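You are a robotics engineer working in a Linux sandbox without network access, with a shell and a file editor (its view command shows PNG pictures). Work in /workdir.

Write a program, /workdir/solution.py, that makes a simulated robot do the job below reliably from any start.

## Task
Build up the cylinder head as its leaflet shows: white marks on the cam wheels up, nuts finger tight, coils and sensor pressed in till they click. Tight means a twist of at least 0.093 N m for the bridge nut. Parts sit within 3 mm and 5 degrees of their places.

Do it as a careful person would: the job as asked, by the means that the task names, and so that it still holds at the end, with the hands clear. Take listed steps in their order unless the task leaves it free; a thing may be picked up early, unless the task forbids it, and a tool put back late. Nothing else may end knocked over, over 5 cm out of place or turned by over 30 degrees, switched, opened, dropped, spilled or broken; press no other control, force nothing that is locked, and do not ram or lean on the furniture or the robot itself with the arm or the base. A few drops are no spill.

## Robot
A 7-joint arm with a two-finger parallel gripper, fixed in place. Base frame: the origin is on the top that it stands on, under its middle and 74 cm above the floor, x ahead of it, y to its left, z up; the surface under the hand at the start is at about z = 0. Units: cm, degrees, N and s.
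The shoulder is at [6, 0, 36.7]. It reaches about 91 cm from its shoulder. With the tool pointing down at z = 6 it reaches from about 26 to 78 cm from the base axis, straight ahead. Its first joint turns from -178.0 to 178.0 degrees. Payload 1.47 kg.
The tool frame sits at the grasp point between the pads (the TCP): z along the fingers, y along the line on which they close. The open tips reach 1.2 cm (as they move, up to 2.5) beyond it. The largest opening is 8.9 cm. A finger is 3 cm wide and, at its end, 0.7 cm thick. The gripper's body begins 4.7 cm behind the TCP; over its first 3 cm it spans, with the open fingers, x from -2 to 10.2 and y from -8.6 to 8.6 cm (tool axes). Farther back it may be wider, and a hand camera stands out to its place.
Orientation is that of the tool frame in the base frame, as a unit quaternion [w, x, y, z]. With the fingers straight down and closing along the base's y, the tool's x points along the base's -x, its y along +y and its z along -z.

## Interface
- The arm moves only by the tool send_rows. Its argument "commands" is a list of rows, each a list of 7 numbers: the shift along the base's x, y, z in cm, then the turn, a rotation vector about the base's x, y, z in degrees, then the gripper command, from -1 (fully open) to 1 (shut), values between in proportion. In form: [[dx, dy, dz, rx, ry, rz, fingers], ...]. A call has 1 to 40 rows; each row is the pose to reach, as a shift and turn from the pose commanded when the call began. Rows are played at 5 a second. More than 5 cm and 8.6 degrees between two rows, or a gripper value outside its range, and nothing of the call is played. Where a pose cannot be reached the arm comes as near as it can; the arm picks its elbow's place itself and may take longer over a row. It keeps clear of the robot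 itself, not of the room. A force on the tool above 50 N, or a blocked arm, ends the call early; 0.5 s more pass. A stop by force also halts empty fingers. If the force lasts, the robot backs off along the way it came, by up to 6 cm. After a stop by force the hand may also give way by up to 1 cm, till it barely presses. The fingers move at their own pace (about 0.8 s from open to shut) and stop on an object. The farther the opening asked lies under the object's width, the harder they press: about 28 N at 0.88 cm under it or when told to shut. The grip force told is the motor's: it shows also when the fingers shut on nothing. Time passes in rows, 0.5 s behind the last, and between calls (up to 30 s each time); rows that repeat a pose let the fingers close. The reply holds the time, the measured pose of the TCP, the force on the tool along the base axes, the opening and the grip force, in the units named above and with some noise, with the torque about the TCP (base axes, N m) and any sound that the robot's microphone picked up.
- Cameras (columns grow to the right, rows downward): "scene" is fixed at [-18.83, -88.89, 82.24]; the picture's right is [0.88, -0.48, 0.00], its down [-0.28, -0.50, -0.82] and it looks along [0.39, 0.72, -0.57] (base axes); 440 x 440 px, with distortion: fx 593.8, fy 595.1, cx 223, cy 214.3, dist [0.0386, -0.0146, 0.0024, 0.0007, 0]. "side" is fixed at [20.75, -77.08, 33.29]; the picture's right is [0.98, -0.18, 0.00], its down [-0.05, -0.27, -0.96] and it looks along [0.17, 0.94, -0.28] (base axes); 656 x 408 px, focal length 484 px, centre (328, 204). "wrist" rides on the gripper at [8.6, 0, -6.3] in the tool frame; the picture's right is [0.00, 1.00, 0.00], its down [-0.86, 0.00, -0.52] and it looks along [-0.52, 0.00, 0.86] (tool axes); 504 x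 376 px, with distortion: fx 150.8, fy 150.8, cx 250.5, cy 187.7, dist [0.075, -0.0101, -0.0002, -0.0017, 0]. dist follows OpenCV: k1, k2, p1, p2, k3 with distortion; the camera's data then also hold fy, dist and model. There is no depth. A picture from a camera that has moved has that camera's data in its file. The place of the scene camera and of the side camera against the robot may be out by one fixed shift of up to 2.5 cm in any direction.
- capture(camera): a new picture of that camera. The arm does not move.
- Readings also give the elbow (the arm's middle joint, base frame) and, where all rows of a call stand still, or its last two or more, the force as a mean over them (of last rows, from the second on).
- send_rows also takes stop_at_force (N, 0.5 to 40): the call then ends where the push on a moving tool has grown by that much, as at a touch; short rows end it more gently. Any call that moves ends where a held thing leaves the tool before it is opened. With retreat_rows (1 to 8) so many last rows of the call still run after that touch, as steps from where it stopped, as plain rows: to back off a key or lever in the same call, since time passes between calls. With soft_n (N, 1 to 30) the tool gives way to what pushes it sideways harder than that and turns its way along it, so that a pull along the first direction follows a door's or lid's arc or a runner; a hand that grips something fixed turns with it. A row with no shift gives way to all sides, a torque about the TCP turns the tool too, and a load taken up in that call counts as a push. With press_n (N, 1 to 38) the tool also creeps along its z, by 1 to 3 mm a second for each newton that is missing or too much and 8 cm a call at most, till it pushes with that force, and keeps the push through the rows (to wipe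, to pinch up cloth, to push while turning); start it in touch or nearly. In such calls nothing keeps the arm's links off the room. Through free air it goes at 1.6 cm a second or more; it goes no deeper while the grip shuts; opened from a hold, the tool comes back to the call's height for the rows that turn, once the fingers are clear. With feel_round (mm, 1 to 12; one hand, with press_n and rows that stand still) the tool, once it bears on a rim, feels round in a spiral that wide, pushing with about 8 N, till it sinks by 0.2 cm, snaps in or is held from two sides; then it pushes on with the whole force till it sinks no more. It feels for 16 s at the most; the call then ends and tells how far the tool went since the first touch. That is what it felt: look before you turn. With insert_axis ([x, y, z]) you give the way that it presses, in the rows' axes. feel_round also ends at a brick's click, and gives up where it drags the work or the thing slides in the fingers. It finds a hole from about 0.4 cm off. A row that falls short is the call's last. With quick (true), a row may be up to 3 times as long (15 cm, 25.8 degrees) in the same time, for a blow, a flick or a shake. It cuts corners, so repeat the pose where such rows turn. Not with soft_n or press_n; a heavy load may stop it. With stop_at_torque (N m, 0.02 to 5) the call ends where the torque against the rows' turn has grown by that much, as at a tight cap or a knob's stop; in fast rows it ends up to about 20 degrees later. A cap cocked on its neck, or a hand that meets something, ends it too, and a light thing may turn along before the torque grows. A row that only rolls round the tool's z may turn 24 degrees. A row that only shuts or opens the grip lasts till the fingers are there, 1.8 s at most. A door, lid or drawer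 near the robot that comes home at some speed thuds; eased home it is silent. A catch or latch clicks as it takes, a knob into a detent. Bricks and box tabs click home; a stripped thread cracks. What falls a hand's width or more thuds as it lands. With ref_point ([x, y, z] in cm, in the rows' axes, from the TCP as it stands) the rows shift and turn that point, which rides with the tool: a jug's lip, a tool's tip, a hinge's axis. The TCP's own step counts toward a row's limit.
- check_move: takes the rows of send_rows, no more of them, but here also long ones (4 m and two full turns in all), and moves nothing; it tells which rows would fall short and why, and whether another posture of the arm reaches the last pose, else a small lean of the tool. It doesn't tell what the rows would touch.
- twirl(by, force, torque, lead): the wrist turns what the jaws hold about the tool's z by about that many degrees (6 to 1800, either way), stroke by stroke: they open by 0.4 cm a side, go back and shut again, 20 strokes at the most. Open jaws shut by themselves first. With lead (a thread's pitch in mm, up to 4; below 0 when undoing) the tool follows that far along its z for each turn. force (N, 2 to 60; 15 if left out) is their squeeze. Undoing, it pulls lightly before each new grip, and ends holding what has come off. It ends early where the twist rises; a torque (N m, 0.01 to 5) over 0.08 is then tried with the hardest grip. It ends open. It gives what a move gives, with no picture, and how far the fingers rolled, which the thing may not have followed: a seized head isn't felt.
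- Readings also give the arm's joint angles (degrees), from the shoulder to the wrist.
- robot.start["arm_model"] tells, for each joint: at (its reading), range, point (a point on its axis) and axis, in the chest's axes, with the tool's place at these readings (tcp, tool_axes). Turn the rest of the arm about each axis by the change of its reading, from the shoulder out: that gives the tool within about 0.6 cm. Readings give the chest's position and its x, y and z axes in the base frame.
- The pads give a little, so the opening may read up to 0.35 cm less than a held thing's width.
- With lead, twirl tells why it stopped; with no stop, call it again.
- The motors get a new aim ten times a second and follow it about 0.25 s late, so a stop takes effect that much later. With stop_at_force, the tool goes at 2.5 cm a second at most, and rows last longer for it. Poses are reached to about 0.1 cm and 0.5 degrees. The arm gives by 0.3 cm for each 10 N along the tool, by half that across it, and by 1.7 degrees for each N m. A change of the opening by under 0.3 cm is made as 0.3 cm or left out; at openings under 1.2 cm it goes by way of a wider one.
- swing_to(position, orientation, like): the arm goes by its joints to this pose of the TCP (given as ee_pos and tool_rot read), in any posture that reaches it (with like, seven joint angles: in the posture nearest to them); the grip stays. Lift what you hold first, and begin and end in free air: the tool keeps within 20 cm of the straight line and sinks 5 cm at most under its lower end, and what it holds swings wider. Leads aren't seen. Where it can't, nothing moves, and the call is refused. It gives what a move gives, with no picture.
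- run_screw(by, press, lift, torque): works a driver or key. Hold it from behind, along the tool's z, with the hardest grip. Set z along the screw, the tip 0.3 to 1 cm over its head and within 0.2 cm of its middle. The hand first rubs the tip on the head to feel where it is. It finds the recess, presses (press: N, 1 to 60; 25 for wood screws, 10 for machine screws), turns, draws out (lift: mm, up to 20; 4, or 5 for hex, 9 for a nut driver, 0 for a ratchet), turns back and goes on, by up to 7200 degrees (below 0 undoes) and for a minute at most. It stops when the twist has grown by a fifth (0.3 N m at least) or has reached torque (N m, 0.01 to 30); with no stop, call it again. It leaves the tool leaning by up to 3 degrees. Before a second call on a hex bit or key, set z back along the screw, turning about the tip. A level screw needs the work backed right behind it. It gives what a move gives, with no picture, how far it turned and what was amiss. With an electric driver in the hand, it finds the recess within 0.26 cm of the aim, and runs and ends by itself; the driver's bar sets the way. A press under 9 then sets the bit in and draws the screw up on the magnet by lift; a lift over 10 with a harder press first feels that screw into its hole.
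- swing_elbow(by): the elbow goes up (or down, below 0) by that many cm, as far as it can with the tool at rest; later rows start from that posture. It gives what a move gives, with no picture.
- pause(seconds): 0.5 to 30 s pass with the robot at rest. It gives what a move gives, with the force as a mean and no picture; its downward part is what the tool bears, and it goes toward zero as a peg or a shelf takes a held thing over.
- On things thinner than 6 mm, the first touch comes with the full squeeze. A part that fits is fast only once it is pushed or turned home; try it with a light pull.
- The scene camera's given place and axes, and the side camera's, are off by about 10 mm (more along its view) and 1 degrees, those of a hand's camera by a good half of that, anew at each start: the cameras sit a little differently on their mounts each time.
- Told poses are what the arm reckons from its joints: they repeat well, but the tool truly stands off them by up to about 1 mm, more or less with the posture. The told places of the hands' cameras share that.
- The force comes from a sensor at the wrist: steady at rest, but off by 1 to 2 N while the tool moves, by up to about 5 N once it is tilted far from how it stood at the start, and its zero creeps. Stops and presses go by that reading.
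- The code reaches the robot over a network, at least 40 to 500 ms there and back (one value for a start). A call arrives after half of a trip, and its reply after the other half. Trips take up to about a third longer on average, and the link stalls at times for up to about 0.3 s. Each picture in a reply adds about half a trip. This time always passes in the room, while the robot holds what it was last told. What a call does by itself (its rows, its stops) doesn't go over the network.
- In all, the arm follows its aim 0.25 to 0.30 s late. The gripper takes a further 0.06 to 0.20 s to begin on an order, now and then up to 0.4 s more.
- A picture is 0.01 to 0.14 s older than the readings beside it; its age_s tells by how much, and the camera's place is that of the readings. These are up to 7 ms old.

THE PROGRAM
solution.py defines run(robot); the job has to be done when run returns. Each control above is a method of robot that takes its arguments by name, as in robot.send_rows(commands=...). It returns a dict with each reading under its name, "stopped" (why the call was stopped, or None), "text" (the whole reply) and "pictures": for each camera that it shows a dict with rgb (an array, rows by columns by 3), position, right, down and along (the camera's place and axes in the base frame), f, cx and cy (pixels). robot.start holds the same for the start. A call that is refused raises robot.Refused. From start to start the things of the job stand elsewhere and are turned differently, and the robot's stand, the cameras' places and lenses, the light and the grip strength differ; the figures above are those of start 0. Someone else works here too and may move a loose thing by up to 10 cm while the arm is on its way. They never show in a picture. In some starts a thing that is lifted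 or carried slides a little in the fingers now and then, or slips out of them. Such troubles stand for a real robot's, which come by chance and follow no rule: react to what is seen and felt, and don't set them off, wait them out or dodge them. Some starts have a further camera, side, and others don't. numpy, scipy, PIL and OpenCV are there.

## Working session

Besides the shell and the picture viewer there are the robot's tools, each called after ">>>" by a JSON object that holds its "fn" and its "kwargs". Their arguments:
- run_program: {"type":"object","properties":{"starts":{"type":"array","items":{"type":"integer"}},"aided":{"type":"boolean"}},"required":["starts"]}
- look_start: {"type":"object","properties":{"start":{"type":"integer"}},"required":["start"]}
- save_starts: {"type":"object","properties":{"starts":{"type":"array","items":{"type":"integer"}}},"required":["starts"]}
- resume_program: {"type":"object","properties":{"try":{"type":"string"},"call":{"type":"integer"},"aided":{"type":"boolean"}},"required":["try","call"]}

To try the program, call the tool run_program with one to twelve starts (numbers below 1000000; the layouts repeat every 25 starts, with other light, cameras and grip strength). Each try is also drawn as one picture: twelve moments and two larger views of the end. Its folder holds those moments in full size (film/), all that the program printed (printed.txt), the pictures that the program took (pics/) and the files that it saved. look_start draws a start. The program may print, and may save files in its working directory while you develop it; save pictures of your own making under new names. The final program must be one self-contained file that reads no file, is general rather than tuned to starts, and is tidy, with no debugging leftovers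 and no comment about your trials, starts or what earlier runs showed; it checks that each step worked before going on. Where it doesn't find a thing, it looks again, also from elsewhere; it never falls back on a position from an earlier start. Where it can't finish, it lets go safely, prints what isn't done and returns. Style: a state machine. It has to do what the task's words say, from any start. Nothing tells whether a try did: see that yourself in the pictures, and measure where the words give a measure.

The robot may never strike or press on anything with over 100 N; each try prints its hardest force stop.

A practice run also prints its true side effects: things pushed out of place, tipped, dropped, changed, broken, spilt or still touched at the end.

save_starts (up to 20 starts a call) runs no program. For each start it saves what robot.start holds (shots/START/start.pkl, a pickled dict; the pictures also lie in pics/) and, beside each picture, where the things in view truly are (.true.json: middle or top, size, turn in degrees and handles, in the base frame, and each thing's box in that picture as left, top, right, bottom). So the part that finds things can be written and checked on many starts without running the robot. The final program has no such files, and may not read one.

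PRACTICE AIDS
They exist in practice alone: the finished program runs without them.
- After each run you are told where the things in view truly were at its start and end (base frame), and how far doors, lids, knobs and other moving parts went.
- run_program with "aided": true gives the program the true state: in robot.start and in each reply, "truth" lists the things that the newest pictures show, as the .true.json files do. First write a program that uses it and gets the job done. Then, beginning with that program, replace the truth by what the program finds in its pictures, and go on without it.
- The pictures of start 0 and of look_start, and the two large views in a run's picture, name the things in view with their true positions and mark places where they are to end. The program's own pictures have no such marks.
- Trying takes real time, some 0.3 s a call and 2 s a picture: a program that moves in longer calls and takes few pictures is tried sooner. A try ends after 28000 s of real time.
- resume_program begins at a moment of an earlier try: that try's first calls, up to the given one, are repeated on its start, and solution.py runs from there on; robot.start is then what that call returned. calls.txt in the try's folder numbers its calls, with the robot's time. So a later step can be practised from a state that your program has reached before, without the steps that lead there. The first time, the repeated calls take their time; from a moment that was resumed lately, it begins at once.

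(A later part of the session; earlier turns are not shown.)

```bash
cd /workdir && cat src/60_paths.py src/62_grips.py
```

```text
# ---------------------------------------------------------------------------------------------------------
# Room for the arm, and paths through it
# ---------------------------------------------------------------------------------------------------------

TIP_MARGIN, HAND_MARGIN, LINK_MARGIN, SWING_MARGIN = 0.12, 0.5, 1.0, 1.5
ROLLS = np.arange(-170.0, 171.0, 4.0)
JOINT_WEIGHTS = np.array([1.0, 1.0, 0.7, 0.8, 0.5, 0.5, 0.25])
STAND_ZONE = [solid.grown(0.5) for solid in STAND]
HAND_BULK = np.array([(0, y, z, 3.6) for y in BOTH * 2.5 for z in (-7, -13)] + [(9.2, 0, -7.4, 2.4), (0, 0, 0, 2.8)])
NO_LOAD = np.zeros((0, 4))


def ball_room(poses, balls, solids):
    return clearance(apply(poses, balls[:, :3]), balls[:, 3], solids) if len(balls) else np.full(poses.shape[:-2], 6.0)


def hand_room(tools, gap, obstacles):
    """The gap that the hand has to spare at each pose."""
    tips, rest = finger_balls(round(gap, 1))
    solids = obstacles + STAND_ZONE
    return np.minimum(ball_room(tools, tips, solids) - TIP_MARGIN, ball_room(tools, rest, solids) - HAND_MARGIN)


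def arm_room(joints, obstacles, load=NO_LOAD):
    """The gap that the arm's links have to spare in each posture, from the room and from the robot itself."""
    centres, radii, carriers = arm_balls(joints)
    carried = np.r_[HAND_BULK, load[::6]]
    hand = apply(tool_pose(joints), carried[:, :3])
    upper, outer, inner, wrist = carriers <= 2, carriers >= 4, carriers <= 4, carriers >= 5
    gaps = [clearance(centres[:, outer], radii[outer], obstacles + STAND), clearance(centres[:, upper], radii[upper], STAND[2:3])]
    for some, some_radii, others in ((hand, carried[:, 3], inner), (centres[:, wrist], radii[wrist], upper)):
        distances = length(some[:, :, None] - centres[:, None, others]) - some_radii[:, None] - radii[others]
        gaps.append(distances.min((1, 2)) - 1.0)
    return np.minimum.reduce(gaps) - LINK_MARGIN


def joint_distance(a, b):
    return length((a - b) * JOINT_WEIGHTS)


def best_postures(tools, obstacles, load=NO_LOAD, tries=6):
    """For each tool pose the best posture that has room, and its cost, which is infinite if there is none."""
    joints = postures(tools, ROLLS)
    costs = posture_cost(joints)
    rows, picks = np.arange(len(tools))[:, None], np.argsort(costs, 1)[:, :2 * tries:2]
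    joints, costs = np.nan_to_num(joints[rows, picks]), costs[rows, picks]
    room = arm_room(joints.reshape(-1, 7), obstacles, load).reshape(costs.shape)
    costs = np.where(room > 0, costs + 0.25 * np.maximum(2 - room, 0), np.inf)
    best = rows[:, 0], np.argmin(costs, 1)
    return joints[best], costs[best]


def along(stops, step):
    """Tool poses on the straight lines through the stops."""
    legs = [blend(a, b, spread(0, 1, step / max(length(b[:3, 3] - a[:3, 3]), step))[1:]) for a, b in zip(stops, stops[1:])]
    return np.concatenate([stops[0][None], *legs])


def follow(joints, tools):
    """The postures in which the arm would follow the tool poses, or None if it cannot."""
    track = []
    for choices in postures(tools, np.clip(joints[6] + 70 * np.linspace(-1, 1, 81) * np.abs(np.linspace(-1, 1, 81)), -172, 172)):
        change, stoop = choices - joints, np.radians(joints[1])
        change[:, 0] += change[:, 2] * np.cos(stoop)
        change[:, 2] *= 0.2 + abs(np.sin(stoop))
        steps = joint_distance(change, 0.0)
        costs = np.where(steps < 30, posture_cost(choices) + steps / 15, np.inf)
        if np.isinf(costs.min()):
            return None
        joints = choices[np.argmin(costs)]
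        track.append(joints)
    return np.array(track)


def posture_room(joints, gap, load, obstacles):
    """The gap that the hand, its load and the arm have to spare in each posture."""
    tools = tool_pose(joints)
    return np.minimum.reduce([hand_room(tools, gap, obstacles), ball_room(tools, load, obstacles + STAND) - HAND_MARGIN,
                              arm_room(joints, obstacles, load) + 1.0])


def swing_is_free(start, end, gap, load, obstacles):
    """Whether there is room while the joints go evenly from one posture to the other."""
    joints = start + spread(0, 1, 2.5 / max(joint_distance(start, end), 2.5))[:, None] * (end - start)
    room = posture_room(joints, gap, load, obstacles)
    away = np.minimum(joint_distance(joints, start), joint_distance(joints, end))
    return np.all(room > np.minimum(SWING_MARGIN, min(room[0], room[-1]) - 0.3 + away / 6))


@lru_cache(maxsize=None)
def high_postures():
    """Postures high over the bench, which lead from any side of it to any other."""
    azimuth, radius, height = product(np.arange(-135.0, 136, 22.5), [32.0, 45.0], [30.0, 42.0])
    tools = moved(turn(Z, azimuth) @ shift(radius, 0, height) @ POINTING_DOWN, SHOULDER * X)
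    joints, costs = best_postures(tools, [])
    return joints[np.isfinite(costs)]


def waypoints(start, goal, gap, load, obstacles):
    """Postures with room to pass through, high ones and ones scattered round the direct way, nearest first."""
    random, high = np.random.default_rng(0), high_postures().copy()
    share = joint_distance(high, start) / (joint_distance(high, start) + joint_distance(high, goal))
    high[:, 6] = start[6] + share * (goal[6] - start[6])
    scattered = (start + random.uniform(-0.3, 1.3, (500, 1)).clip(0, 1) * (goal - start)
                 + random.uniform(5, 28, (500, 1)) * random.normal(size=(500, 7)) / JOINT_WEIGHTS.clip(0.5))
    nodes = np.r_[high, scattered[(limit_margin(scattered) > 4) & (scattered[:, 3] > 33)]]
    room = posture_room(nodes, gap, load, obstacles)
    detour = joint_distance(nodes, start) + joint_distance(nodes, goal) + 60 * (np.arange(len(nodes)) >= len(high)) - 5 * room
    return nodes[np.argsort(np.where(room > SWING_MARGIN, detour, np.inf))[:min(np.sum(room > SWING_MARGIN), 220)]]


def swing_path(start, goal, gap, load, obstacles, barred=()):
    """A chain of postures to the goal with room between each two, or None. `barred` are swings that are ruled out.

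    Chains are grown from both ends till two of them meet, and the corners of the result are cut.
    """
    def free(a, b):
        return (all(joint_distance(np.array([a, b]), swing).max() > 3 for swing in barred)
                and swing_is_free(a, b, gap, load, obstacles))

    def grow(chains, node, outward):
        for chain in sorted(chains, key=lambda chain: joint_distance(chain[-1], node))[:2] + chains[:len(chains) > 2]:
            if free(*[chain[-1], node][::outward]):
                chains.append(chain + [node])
                return chains[-1]
        return None

    if free(start, goal):
        return [goal]
    from_start, from_goal = [[start]], [[goal]]
    for node in waypoints(start, goal, gap, load, obstacles):
        there, back = grow(from_start, node, 1), grow(from_goal, node, -1)
        if there and back:
            chain, path = there[1:] + back[-2::-1], [start]
            while chain:
                farthest = next((k for k in range(len(chain) - 1, 0, -1) if free(path[-1], chain[k])), 0)
                path, chain = path + [chain[farthest]], chain[farthest + 1:]
            return path[1:]
    return None


# ---------------------------------------------------------------------------------------------------------
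# Ways to hold the parts
# ---------------------------------------------------------------------------------------------------------

PAD_HALF_WIDTH, PAD_LENGTH = 1.55, 3.4
SPINS = turn(Z, np.arange(0.0, 360.0, 15.0))
ENDS = turn(Z, [0.0, 180.0])


@dataclass(eq=False)
class Grip:
    """The tool's pose in a part's frame, the part's width there, and whether it can be fitted while held so."""
    tool: np.ndarray
    width: float
    cost: float = 0.0
    fits: bool = True


@dataclass
class Section:
    """A piece of a part that the pads can take: `span` along the z axis of each of the `frames`.

    A slant of 0 points the tool down that axis, one of 90 across it, and the pads end `reach` beyond it. Along
    the axis they are placed by their lowest corner (`floors`) or by their middle (`middles`). The part's
    `weight` acts at the height `balance`.
    """
    width: float
    span: tuple
    slants: tuple
    reaches: tuple
    floors: tuple = ()
    middles: tuple = ()
    frames: tuple = (np.eye(4),)
    weight: float = 0.0
    balance: float = 0.0

    def hold(self, tool, heights):
        """How firmly the pads lie on the axis at these heights, from 0 at their border to 1."""
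        x, _, z = apply(inverse(tool), lattice(0, 0, heights)).T
        tip = tip_reach(self.width)
        return ramp(np.minimum.reduce([PAD_HALF_WIDTH - np.abs(x), tip - z, z - tip + PAD_LENGTH]), 0.0, 0.7) + 1e-9

    def grips(self):
        heights, anywhere = spread(*self.span, 0.05), spread(-6, 6, 0.05)
        for slant, reach in itertools.product(self.slants, self.reaches):
            level = turn(Y, -float(slant)) @ POINTING_DOWN
            corners = apply(level, lattice(BOTH * PAD_HALF_WIDTH, 0, tip_reach(self.width)))
            level = moved(level, [reach - corners[:, 0].max(), 0, -corners[:, 2].min()])
            middle = np.average(anywhere, weights=self.hold(level, anywhere))
            for height in [*self.floors, *np.subtract(self.middles, middle)]:
                tool = moved(level, height * Z)
                hold = self.hold(tool, heights)
                held = 0.05 * hold.sum()
                strain = self.weight * abs(np.average(heights, weights=hold) - self.balance) / held
                if held > 0.2 and strain < 14:
                    cost = 0.5 / held + 0.06 * strain + 0.05 * abs(reach - PAD_HALF_WIDTH)
                    yield from (Grip(frame @ tool @ end, self.width, cost) for frame in self.frames for end in ENDS)


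def shaft_frames(spins, y=0.0, z=0.0):
    """Frames whose z axis runs along a part's x axis, and whose x axis points down at a spin of 0."""
    return shift(0, y, z) @ turn(X, np.asarray(spins, float)) @ turn(Y, 90.0)


SLANTS = np.arange(0, 181, 15)
LOBES = Section(3.7, (-4.65, 0.4), (75, 90, 105), (1.4,), (), (-2.1,), shaft_frames([0, -15, 15], 0.35), 6.7, -1.7)
CAM_SECTIONS = [LOBES, replace(LOBES, slants=(60, 120), reaches=(1.45,)), replace(LOBES, slants=(45, 52, 128, 135), reaches=(1.9,)),
                Section(2.04, (0.4, 3.75), (90,), (1.0,), (), (2.07,), shaft_frames(np.arange(0, 360, 15)), 6.7, -1.7)]
SECTIONS = {
    TAPPET: [Section(2.8, (0, 2.6), SLANTS, (1.15, 1.55, 2.1), (0.3, 1.25))],
    INLET_CAM: CAM_SECTIONS,
    EXHAUST_CAM: CAM_SECTIONS,
    BRIDGE: [Section(2.0, (-7.3, 7.3), SLANTS[2:7], (0.75,), (), np.arange(-6.4, 6.5, 1.6), shaft_frames([0, 90, 180, 270], z=1.05), 1.4)],
    NUT: [Section(1.4, (0.25, 1.3), SLANTS, (0.55, 1.0, 1.55, 2.1), (0.42,))],
    COIL: [Section(3.0, (9.75, 12.45), SLANTS[:10], (0.9, 1.25, 1.55, 2.1), (8.8, 9.5, 10.3), weight=1.9, balance=7.5),
           Section(2.0, (0, 9.75), SLANTS[2:11], (0.8,), (), np.arange(1.4, 8, 1.6), weight=1.9, balance=7.5)],
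    SENSOR: [Section(2.6, (2.4, 4.3), SLANTS[:10], (0.5, 1.05, 1.55, 2.1), (1.5, 2.0, 2.5)),
             Section(1.6, (0, 1.5), SLANTS[4:9], (0.9,), (), (-0.6, -0.1)),
             Section(1.6, (4.3, 5.5), SLANTS[4:9], (0.9,), (), (6.1, 6.4)),
             Section(5.5, (-0.7, 0.7), (0,), (0.8, 1.55, 2.3), (-0.9, -0.4), frames=(shift(z=2.75) @ turn(X, 90.0),))],
}


def symmetries(kind):
    return SPINS if kind.is_round else ENDS if kind is BRIDGE else ENDS[:1]


def can_fit(kind, tool):
    """Whether a part held so can be fitted: a nut has to be on the tool's axis, a bridge held near its middle."""
    slant, middle = angle_between(tool[:3, 2], -Z), apply(inverse(tool), kind.middle)
    if kind is NUT:
        return slant < 6 and abs(middle[0]) < 0.35
    return kind is not BRIDGE or slant < 35 and abs(middle[0]) < 2.5


@lru_cache(maxsize=None)
def grips_of(kind):
    """The grips in which nothing but the pads touches the part."""
    found = []
    for section in SECTIONS[kind]:
        grips, balls = list(section.grips()), np.concatenate(finger_balls(round(section.width + 0.4, 1)))
        room = ball_room(np.array([grip.tool for grip in grips]), balls, kind.solids)
        found += [replace(grip, fits=can_fit(kind, grip.tool)) for grip, gap in zip(grips, room) if gap > 0.05]
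    return found


# ---------------------------------------------------------------------------------------------------------
# Ways for the hand to a part's place and away from it
# ---------------------------------------------------------------------------------------------------------

WIDE, NARROW = 1.8, 0.8
HOVER_HEIGHT = 17.5
STEEPEST_LEAN = 78.0


@dataclass
class Lane:
    """Straight lines from a place up to where the arm can swing, and the arm's posture up there."""
    stops: list
    joints: np.ndarray


@dataclass
class Way:
    """Where the part and the tool are at a place, how far the fingers open there, and the lanes of the empty
    and the loaded hand."""
    part: np.ndarray
    tool: np.ndarray
    opening: float
    empty: Lane
    loaded: Lane
    cost: float


def load_of(kind, grip):
    """The balls of a held part in the tool frame."""
    return np.c_[apply(inverse(grip.tool), kind.balls[:, :3]), kind.balls[:, 3]]


def lean_cost(tools):
    lean = angle_between(tools[..., :3, 2], -Z) / 45
    return 0.5 * lean + 0.4 * lean ** 2


class Place:
    """A pose at which a part is picked up or put down. It has to rise by `lift` before it can move sideways."""

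    def __init__(self, kind, pose, obstacles, lift=0.7):
        self.kind, self.pose, self.obstacles, self.lift = kind, pose, obstacles, lift
        self.own, self.ways, self.supply = placed(kind.solids, pose), {}, {}

    def choices(self, grip):
        """Those of the part's like poses at which the tool points downward and its tips are above the bench."""
        parts = self.pose @ symmetries(self.kind)
        tools = parts @ grip.tool
        corners = apply(tools, lattice(BOTH * PAD_HALF_WIDTH, BOTH * (grip.width / 2 + 1.1), tip_reach(grip.width)))
        return parts[(angle_between(tools[:, :3, 2], -Z) < STEEPEST_LEAN) & (corners[..., 2].min(1) > TIP_MARGIN)]

    def least_cost(self, grip):
        return lean_cost(self.choices(grip) @ grip.tool).min(initial=np.inf)

    def way(self, grip):
        """The best way to the place with that grip, or None."""
        if grip not in self.ways:
            self.supply[grip] = self.find_ways(grip)
            self.reject(grip)
        return self.ways[grip]

    def reject(self, grip):
        """Goes on to the next best way with that grip."""
        self.ways[grip] = next(self.supply[grip], None)

    def find_ways(self, grip):
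        parts = self.choices(grip)
        if not len(parts):
            return
        tools, load = parts @ grip.tool, load_of(self.kind, grip)
        wide, narrow, shut = (hand_room(tools, grip.width + extra, self.obstacles) for extra in (WIDE, NARROW, 0.0))
        free = np.flatnonzero((np.minimum(narrow, shut) > 0) & (hand_room(tools, grip.width + NARROW, [BENCH]) > 0))
        if not len(free):
            return
        joints, costs = best_postures(tools[free], self.obstacles + [BENCH], load)
        costs += lean_cost(tools[free]) + 0.5 * np.maximum(1 - np.minimum(narrow, shut)[free], 0) + 0.3 * (wide[free] < 0.3)
        for k in np.argsort(costs)[:min(np.isfinite(costs).sum(), 5)]:
            tool, opening = tools[free[k]], grip.width + (WIDE if wide[free[k]] > 0.3 else NARROW)
            empty = self.lane(tool, joints[k], opening, NO_LOAD)
            loaded = empty and self.lane(tool, joints[k], grip.width, load)
            if loaded:
                yield Way(parts[free[k]], tool, opening, empty, loaded, costs[k])

    def lane(self, tool, joints, gap, load):
        """A free lane from the tool's pose upward, or None. The empty hand would rather back along its fingers."""
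        back, start = -tool[:3, 2], moved(tool, self.lift * Z * bool(len(load)))
        outward = unit((tool[:3, 3] - SHOULDER) * [1, 1, 0])
        exits = [8 * back, 3 * Z, 9 * unit(back * [1, 1, 0]), 4 * back + 6 * outward]
        balls = np.concatenate([*finger_balls(round(gap, 1)), load])
        for way_out in ([exits[1], exits[0], *exits[2:]] if len(load) else exits):
            stops = [tool, start, moved(start, way_out)]
            lowest = np.min(apply(stops[-1], balls[:, :3])[:, 2] - balls[:, 3])
            stops.append(moved(stops[-1], max(HOVER_HEIGHT - lowest, 0.5) * Z))
            tools = along(stops, 1.2)
            if (hand_room(tools, gap, self.obstacles + [BENCH]).min() > -0.03
                    and (len(load) or hand_room(tools, gap, self.own).min() > -TIP_MARGIN)
                    and ball_room(along(stops[1:], 1.2), load, self.obstacles + STAND).min() > -0.2):
                track = follow(joints, along(stops, 3.0))
                if track is not None and arm_room(track, self.obstacles + [BENCH], load).min() > 0:
                    return Lane([stop for stop, before in zip(stops[1:], stops) if not np.allclose(stop, before)], track[-1])
        return None


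def best_grip(start, end, grips, limit=np.inf):
    """The grip that serves both places best, and its cost; None and infinity if none stays under the limit."""
    bounds = np.array([grip.cost + start.least_cost(grip) for grip in grips])
    bounds += [end.least_cost(grip) if np.isfinite(bound) else 0.0 for grip, bound in zip(grips, bounds)]
    best, best_cost = None, np.inf
    for k in np.argsort(bounds):
        if bounds[k] + 0.8 >= min(best_cost, limit):
            break
        grip = grips[k]
        if start.way(grip) and end.way(grip):
            cost = grip.cost + start.way(grip).cost + end.way(grip).cost
            if cost < min(best_cost, limit):
                best, best_cost = grip, cost
    return best, best_cost
```

```bash
cd /workdir && cat src/63_scene.py src/64_plans.py src/65_viewpoints.py src/70_arm.py
```

```text
# ---------------------------------------------------------------------------------------------------------
# What is known of the bench
# ---------------------------------------------------------------------------------------------------------

class Scene:
    """The head, the leaflet, the loose things and the parts that are fitted.

    Things that are `lost` are kept clear of till they turn up again. `mistaken` are finds that a close look has
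    not borne out.
    """

    def __init__(self, head, leaflet, area):
        self.head, self.leaflet, self.area = head, leaflet, area
        self.loose, self.fitted, self.lost, self.mistaken = [], {}, [], []

    def solids(self, *without):
        things = [self.head, self.leaflet, *self.loose, *self.fitted.values()]
        return [solid for thing in things if thing not in without for solid in thing.solids]

    def obstacles(self, *without):
        """The things' solids, those of lost things, and the wall behind the leaflet."""
        wall = box((-40, -18.5), (-150, 150), (0, 150)).at(self.leaflet.pose)
        return self.solids(*without) + [solid for thing in self.lost for solid in thing.solids] + [wall]

    def swing_obstacles(self):
        """For swings, the space just over the bench counts as taken too."""
        return self.obstacles() + [box((-150, 150), (-150, 150), (-5, 11))]

    def assembly(self):
        """The head and its fitted parts as one thing. The bridges sit exactly enough to aim by."""
        solids = [solid for seat in self.fitted for solid in placed(seat.kind.solids, seat.pose)]
        outlines = [solid for seat in self.fitted if seat.kind is BRIDGE for solid in placed(BRIDGE.outlines, seat.pose)]
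        return Thing(replace(HEAD, solids=HEAD.solids + solids, outlines=HEAD.outlines + outlines), self.head.pose, self.head.rest)

    def parts(self, kind):
        return [thing for thing in self.loose if thing.kind is kind]

    def missing(self, kind):
        return STOCK[kind][0] - len(self.parts(kind)) - sum(seat.kind is kind for seat in self.fitted)

    def gone(self, views):
        """The loose things that the views show to be no longer there."""
        return [thing for thing in self.loose if is_gone(thing, views, STAND + self.solids(thing))]

    def lose(self, thing):
        self.loose.remove(thing)
        self.lost.append(thing)

    def find_missing(self, views, area):
        evidence = Evidence(views, STAND + self.solids())
        for kind, (_, least) in STOCK.items():
            if self.missing(kind):
                wrong = [thing.middle for thing in self.mistaken if thing.kind is kind]
                found = [thing for thing in find(kind, evidence, area, self.missing(kind) + len(wrong))
                         if thing.score > least and sum(length(thing.middle - spot) < 1.5 for spot in wrong) < 2]
                for thing in found[:self.missing(kind)]:
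                    self.loose.append(thing)
                    evidence.cover(thing.solids)
                    alike = sorted((lost for lost in self.lost if lost.kind is kind), key=lambda lost: length(lost.middle - thing.middle))
                    self.lost = [lost for lost in self.lost if lost not in alike[:1]]


# ---------------------------------------------------------------------------------------------------------
# Deciding how a part gets to its seat
# ---------------------------------------------------------------------------------------------------------

EASY_COST, STAGING_COST = 3.0, 1.5


@dataclass
class Transfer:
    """Picks a part up at one place and takes it to another: its seat or, to be gripped anew, a spot on the bench."""
    thing: Thing
    grip: Grip
    start: Place
    end: Place
    cost: float
    staging: bool = False


@dataclass
class Touch:
    """Sets the shut finger tips on a part and, for a drag, draws them along by `offset`."""
    thing: Thing
    tool: np.ndarray
    lane: Lane
    offset: np.ndarray
    way_out: Lane


def source_place(scene, thing, *ignored):
    lift = max(thing.rest.enclosed - thing.pose[2, 3], 0.0) + (2.2 if thing.kind in (INLET_CAM, EXHAUST_CAM) else 0.8)
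    return Place(thing.kind, thing.pose, scene.obstacles(thing, *ignored), lift)


def seat_place(scene, seat, thing):
    return Place(seat.kind, moved(scene.head.pose @ seat.pose, seat.release * Z), scene.obstacles(thing),
                 seat.entry - seat.release + 1.0)


def free_spots(scene, thing, near, count):
    """Spots of the bench in easy reach with room for the thing and the hand, the best first."""
    spots = scene.area.spots(2.5)
    radius = length(spots - SHOULDER * X)
    spots, radius = spots[(radius > 27) & (radius < 64)], radius[(radius > 27) & (radius < 64)]
    solids = scene.obstacles(thing) + STAND
    low = np.minimum(clearance(spots[:, None] + Z, 0.0, solids, 20), scene.area.depth(spots) - 2) - thing.kind.size
    high = clearance(spots[:, None] + 10 * Z, 0.0, solids, 20)
    scores = 0.5 * np.minimum(low, 6) + 0.2 * high - length(spots - near) / 25 - np.abs(radius - 44) / 10
    return spots[low > 1.5][apart(spots[low > 1.5], scores[low > 1.5], 9.0, count)]


def staging_places(scene, thing, near):
    """Places where the thing could be put down on the bench."""
    kind, obstacles = thing.kind, scene.obstacles(thing)
    rest = kind.rests[0]
    yaws = [0.0] if kind.is_round and rest.pose[2, 2] > 0.9 else np.arange(0.0, 360.0 if kind is not BRIDGE else 180.0, 45.0)
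    for spot in free_spots(scene, thing, near, 4):
        centred = moved(rest.pose, -apply(rest.pose, kind.middle) * [1, 1, 0])
        yield [Place(kind, moved(turn(Z, heading(spot - SHOULDER) + yaw) @ centred, spot), obstacles) for yaw in yaws]


def staged_transfer(scene, thing, start, grips, seat):
    """The best transfer, with one of the grips, to a spot from which the part can be taken to its seat (if any)."""
    fitting = [grip for grip in grips_of(thing.kind) if grip.fits]
    for places in staging_places(scene, thing, (thing.middle + scene.head.middle) / 2 * [1, 1, 0]):
        best = None
        for place in places:
            grip, cost = best_grip(start or place, place, grips, best.cost if best else np.inf)
            if grip and seat:
                cost = max(cost, best_grip(place, seat, fitting, best.cost if best else np.inf)[1])
            if cost < (best.cost if best else np.inf):
                best = Transfer(thing, grip, start, place, cost, True)
            if cost < EASY_COST:
                break
        if best:
            return replace(best, cost=best.cost + STAGING_COST)
    return None


def tool_turns():
    """The tool pointing down, turned every way, upright and leaning."""
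    lean, toward, roll = product([20.0, 35.0, 50.0], np.arange(0.0, 360.0, 30.0), [0.0, 90.0, 180.0, 270.0])
    return np.r_[SPINS, turn(Z, toward) @ turn(Y, lean) @ turn(Z, roll)] @ POINTING_DOWN


def fingertip_poses(points):
    """Tool poses whose shut tips are just over one of the points."""
    turns = tool_turns()
    corners = apply(turns, lattice(BOTH * PAD_HALF_WIDTH, BOTH * 0.7, tip_reach(0.0)))
    lowest = corners[..., 2:] < corners[..., 2:].min(1, keepdims=True) + 0.01
    return moved(turns, points[:, None] + 0.4 * Z - (corners * lowest).sum(1) / lowest.sum(1)).reshape(-1, 4, 4)


def touches(scene, thing, points, offsets):
    """Ways to touch the thing at one of the points and to move on by one of the offsets, the best first."""
    place, tools = Place(thing.kind, thing.pose, scene.obstacles(thing)), fingertip_poses(points)
    costs = lean_cost(tools) + np.repeat(length(points - thing.middle), len(tools) // len(points)) / 6
    room = np.minimum(hand_room(moved(tools, -0.6 * Z), 0.0, place.obstacles + [BENCH]), hand_room(tools, 0.0, place.own) + 1.0)
    free = np.flatnonzero(room > 0)
    free = free[np.argsort(costs[free])[:150]]
    if not len(free):
        return
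    joints, posture_costs = best_postures(tools[free], place.obstacles + [BENCH])
    costs = costs[free] + posture_costs + 0.5 * np.maximum(1 - room[free], 0)
    for k in np.argsort(costs)[:min(np.isfinite(costs).sum(), 30)]:
        tool = tools[free[k]]
        lane = place.lane(tool, joints[k], 0.0, NO_LOAD)
        for offset in offsets if lane else ():
            line = along([tool, moved(tool, offset)], 1.0)
            track = follow(joints[k], line[::2]) if hand_room(line, 0.0, place.obstacles).min() > 0 else None
            if track is not None and arm_room(track, place.obstacles + [BENCH]).min() > 0:
                way_out = Place(thing.kind, moved(thing.pose, offset), place.obstacles).lane(line[-1], track[-1], 0.0, NO_LOAD)
                if way_out:
                    yield Touch(thing, tool, lane, offset, way_out)


def drag(scene, thing):
    """A way to draw the thing along the bench to where it has more room round it, or None."""
    solids, centres = scene.obstacles(thing) + STAND, apply(thing.pose, thing.kind.balls[:, :3])
    offsets = np.r_[ring(4.0, 0, 16), ring(7.0, 0, 16)]
    poses = moved(thing.pose, np.r_[[0 * X], offsets])
    middles = apply(poses, thing.kind.middle)
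    radius = length((middles - SHOULDER)[:, :2])
    freedom = (sum(clearance(middles[:, None] + height * Z, 0.0, solids, 9.0) for height in (1, 8))
               - np.maximum(26 - radius, 0) - 2 * np.maximum(radius - 66, 0))
    swept = ball_room(moved(thing.pose, offsets * spread(0, 1, 0.125)[:, None, None]), thing.kind.balls, solids)
    allowed = (swept.min(0) > np.minimum(swept[0], 0.3) - 0.15) & (scene.area.depth(middles[1:]) > thing.kind.size + 2)
    gains = np.where(allowed, freedom[1:] - freedom[0], 0.0)
    tops = centres + thing.kind.balls[:, 3:] * Z
    points = tops[apart(tops, tops[:, 2] - 0.01 * length(tops - thing.middle), 1.8, 9)]
    return next(touches(scene, thing, points, offsets[np.argsort(-gains)[:min(np.sum(gains > 1), 6)]]), None)


def plan_for(scene, seat, staged):
    """The next step toward filling the seat: a Transfer, a Touch, or None. `staged` parts were put down to be regripped."""
    grips, end = grips_of(seat.kind), seat_place(scene, seat, None)
    fitting = [grip for grip in grips if grip.fits]
    parts = sorted(scene.parts(seat.kind), key=lambda thing: (thing not in staged, abs(length(thing.middle - SHOULDER * X) - 42)))
    starts, best = {thing: source_place(scene, thing) for thing in parts}, None
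    for thing, start in starts.items():
        grip, cost = best_grip(start, end, fitting, best.cost if best else np.inf)
        best = Transfer(thing, grip, start, end, cost) if grip else best
        if grip and (cost < EASY_COST or thing in staged):
            return best
    for thing, start in starts.items():
        if not best or best.cost > EASY_COST + STAGING_COST:
            detour = staged_transfer(scene, thing, start, grips, end)
            best = detour if detour and (not best or detour.cost < best.cost) else best
        if best:
            return best
    for thing in parts:
        for other in scene.loose:
            if (not best and other is not thing and other.kind in SECTIONS
                    and ball_room(thing.pose, thing.kind.balls, other.solids) < 5
                    and any(map(source_place(scene, thing, other).way, grips))):
                best = staged_transfer(scene, other, source_place(scene, other), grips_of(other.kind), None)
    return best or next(filter(None, (drag(scene, thing) for thing in parts)), None)


# ---------------------------------------------------------------------------------------------------------
# Choosing where to look from
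# ---------------------------------------------------------------------------------------------------------

def viewpoints(places, yaws, obstacles):
    """Postures that have room, with the tool pointing down over the places and turned by each of the yaws."""
    tools = moved(turn(Z, np.asarray(yaws, float)) @ POINTING_DOWN, places[:, None]).reshape(-1, 4, 4)
    tools = tools[hand_room(tools, FULL_GAP, obstacles) > SWING_MARGIN]
    if not len(tools):
        return np.zeros((0, 7))
    joints, costs = best_postures(tools, obstacles, tries=2)
    return joints[(costs < 1.5) & (arm_room(joints, obstacles) > 1.0)]


def sight(camera, points, blockers):
    """How well a camera at that pose would show the points: 1 from 30 cm straight above, 0 if not at all."""
    local, rays = apply(inverse(camera), points), points - camera[:3, 3]
    framed = (np.abs(local[:, 0]) < 1.3 * local[:, 2]) & (local[:, 1] > -local[:, 2]) & (local[:, 1] < 0.2 * local[:, 2])
    quality = framed * np.minimum(30 / length(rays), 1.3) ** 2 * np.sqrt(np.clip(-unit(rays)[:, 2], 0, 1))
    quality[framed] *= ~hidden(camera[:3, 3], points[framed], blockers)
    return quality


def covering_postures(choices, points, blockers, views, most):
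    """Picks the postures from which the points show best, as far as the views so far leave something to see."""
    sights = np.array([sight(tool_pose(joints) @ CAMERA_MOUNT, points, blockers) for joints in choices])
    unseen = np.exp(-sum((sight(view.pose, points, blockers) for view in views), np.zeros(len(points))))
    chosen = []
    while len(chosen) < min(most, len(choices)):
        gains = (1 - np.exp(-sights)) @ unseen ** 2
        gains[chosen] = 0
        if gains.max() <= 0:
            break
        chosen.append(int(np.argmax(gains)))
        unseen = unseen * np.exp(-sights[chosen[-1]])
    return choices[chosen]


def close_viewpoints(scene, thing, focus, direction):
    """Tool poses, with their lanes, that show a point of a loose thing from that direction, the nearest first."""
    place, turns = Place(thing.kind, thing.pose, scene.obstacles(thing)), tool_turns()
    solids = place.obstacles + place.own + [BENCH]
    seen = apply(inverse(turns @ CAMERA_MOUNT), -direction) - apply(inverse(turns @ CAMERA_MOUNT), 0 * X)
    turns = turns[(np.abs(seen[:, 0]) < 0.8 * seen[:, 2]) & (seen[:, 1] > -0.75 * seen[:, 2]) & (seen[:, 1] < 0.3 * seen[:, 2])]
    for distance in (9.0, 11.0, 14.0, 18.0):
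        eye = focus + distance * direction
        tools = moved(turns, eye - (turns @ CAMERA_MOUNT)[:, :3, 3])
        tools = tools[hand_room(tools, FULL_GAP, solids) > 1.0]
        if len(tools) and not hidden(eye, focus[None] + 0.3 * direction, place.obstacles + STAND)[0]:
            joints, costs = best_postures(tools, solids)
            for k in np.argsort(costs + lean_cost(tools))[:min(np.isfinite(costs).sum(), 3)]:
                lane = place.lane(tools[k], joints[k], FULL_GAP, NO_LOAD)
                if lane:
                    yield tools[k], lane


def tour(start, stops):
    """The postures in an order that keeps the swings short."""
    left, order = list(stops), [start]
    while left:
        order.append(left.pop(int(np.argmin(joint_distance(np.array(left), order[-1])))))
    return order[1:]


# ---------------------------------------------------------------------------------------------------------
# Driving the arm
# ---------------------------------------------------------------------------------------------------------

class Setback(Exception):
    """A step did not work out; the job goes on from what is seen and felt then."""


class Refusal(Setback):
    """The robot would not make a move."""


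class Arm:
    """Moves the tool to poses in the base frame and keeps the newest readings."""

    def __init__(self, robot):
        self.robot, self.trail, self.clicked = robot, [], False
        self.read(robot.start)
        self.opening = FULL_GAP if self.gap > FULL_GAP - 0.3 else self.gap
        self.camera = Camera(inverse(self.pose) @ camera_pose(robot.start["pictures"]["wrist"]))

    def read(self, reply):
        w, x, y, z = reply["tool_rot"]
        self.pose = shift(*reply["ee_pos"])
        self.pose[:3, :3] = Rotation.from_quat([x, y, z, w]).as_matrix()
        self.joints, self.force = np.array(reply["joint angles"], float), np.array(reply["ft_force"], float)
        self.gap, self.stopped = reply["finger_gap"], reply.get("stopped")
        self.clicked |= bool(re.search(r"heard.*(snap|click)", reply.get("text", "")))

    def call(self, control, **arguments):
        """Runs one of the robot's controls; tells whether it ran to its end."""
        try:
            self.read(getattr(self.robot, control)(**arguments))
        except self.robot.Refused as refusal:
            raise Refusal(f"{control} was refused: {refusal}") from None
        return not self.stopped

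    def rows(self, stops, step, turn_step=8.0):
        poses = []
        for start, end in zip([self.pose, *stops], stops):
            count = max(length(end[:3, 3] - start[:3, 3]) / step, length(turn_between(start, end)) / turn_step, 1)
            poses += list(blend(start, end, spread(0, 1, 1 / count)[1:]))
        fingers = float(np.clip(1 - self.opening / 4.46, -1, 1))
        return [[*map(float, pose[:3, 3] - self.pose[:3, 3]), *map(float, turn_between(self.pose, pose)), fingers]
                for pose in poses]

    def line(self, *stops, step=2.5, **options):
        """Goes straight from stop to stop, by `step` a row; tells whether nothing stopped it."""
        for stop in stops:
            rows = self.rows([stop], step)
            while len(rows) > 40:
                if not self.call("send_rows", commands=rows[:36], **options):
                    return False
                rows = self.rows([stop], step)
            if not self.call("send_rows", commands=rows, **options):
                return False
        return True

    def go(self, *stops, step=2.5):
        if not self.line(*stops, step=step):
            raise Setback(f"the arm was stopped: {self.stopped}")

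    def feel(self, *stops, force=5.0, step=0.2):
        """Goes slowly through the stops till it touches something; tells whether it did."""
        return not self.line(*stops, step=step, stop_at_force=force)

    def descend(self, *stops):
        """Goes through the stops with care, and keeps the way back."""
        for stop in stops:
            self.trail.append(self.pose)
            if self.feel(stop, force=8, step=0.5):
                raise Setback(f"the hand was stopped on its way down: {self.stopped}")

    def retreat(self):
        """Goes back up the way that was kept."""
        while self.trail:
            stop = self.trail.pop()
            self.go(stop, step=0.8 if length(stop[:3, 3] - self.pose[:3, 3]) < 5 else 2.0)

    def reaches(self, stops):
        rows = self.rows(stops, 4.5)
        return not self.robot.check_move(commands=rows[::-1][::len(rows) // 40 + 1][::-1]).get("would fall short")

    def stand(self, rows=1, **options):
        return self.call("send_rows", commands=self.rows([self.pose], 1.0) * rows, **options)

    def set_fingers(self, opening):
        if opening != self.opening:
            self.opening = opening
            self.stand(2)

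    def rest(self, seconds=0.5):
        self.call("pause", seconds=seconds)

    def align(self, target, tolerance=0.03):
        """Goes to a pose in free air and takes out what the arm is off by."""
        for _ in range(3):
            self.go(target, step=1.5)
            self.rest()
            if length(self.pose[:3, 3] - target[:3, 3]) < tolerance and length(turn_between(self.pose, target)) < 0.2:
                break

    def look(self):
        self.rest()
        return View(self.robot.capture(camera="wrist")["pictures"]["wrist"], self.camera, self.gap)

    def hop(self, joints):
        tool = tool_pose(joints)
        x, y, z, w = map(float, Rotation.from_matrix(tool[:3, :3]).as_quat())
        if not self.call("swing_to", position=tool[:3, 3].tolist(), orientation=[w, x, y, z], like=joints.tolist()):
            raise Setback(f"the arm was stopped: {self.stopped}")

    def swing(self, goal, obstacles, load=NO_LOAD):
        """Goes to a posture by hops short enough that the robot keeps to the planned path; tells whether it found one."""
        barred = []
        for longest in (65, 45, 30, 30):
            path = swing_path(self.joints, goal, self.gap, load, obstacles, barred)
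            if path is None:
                break
            try:
                for end in path:
                    start = self.joints
                    for share in spread(0, 1, longest / max(joint_distance(start, end), longest))[1:]:
                        self.hop(start + share * (end - start))
                return True
            except Refusal:
                barred += [np.array([self.joints, end])] * (longest < 65)
        return False
```

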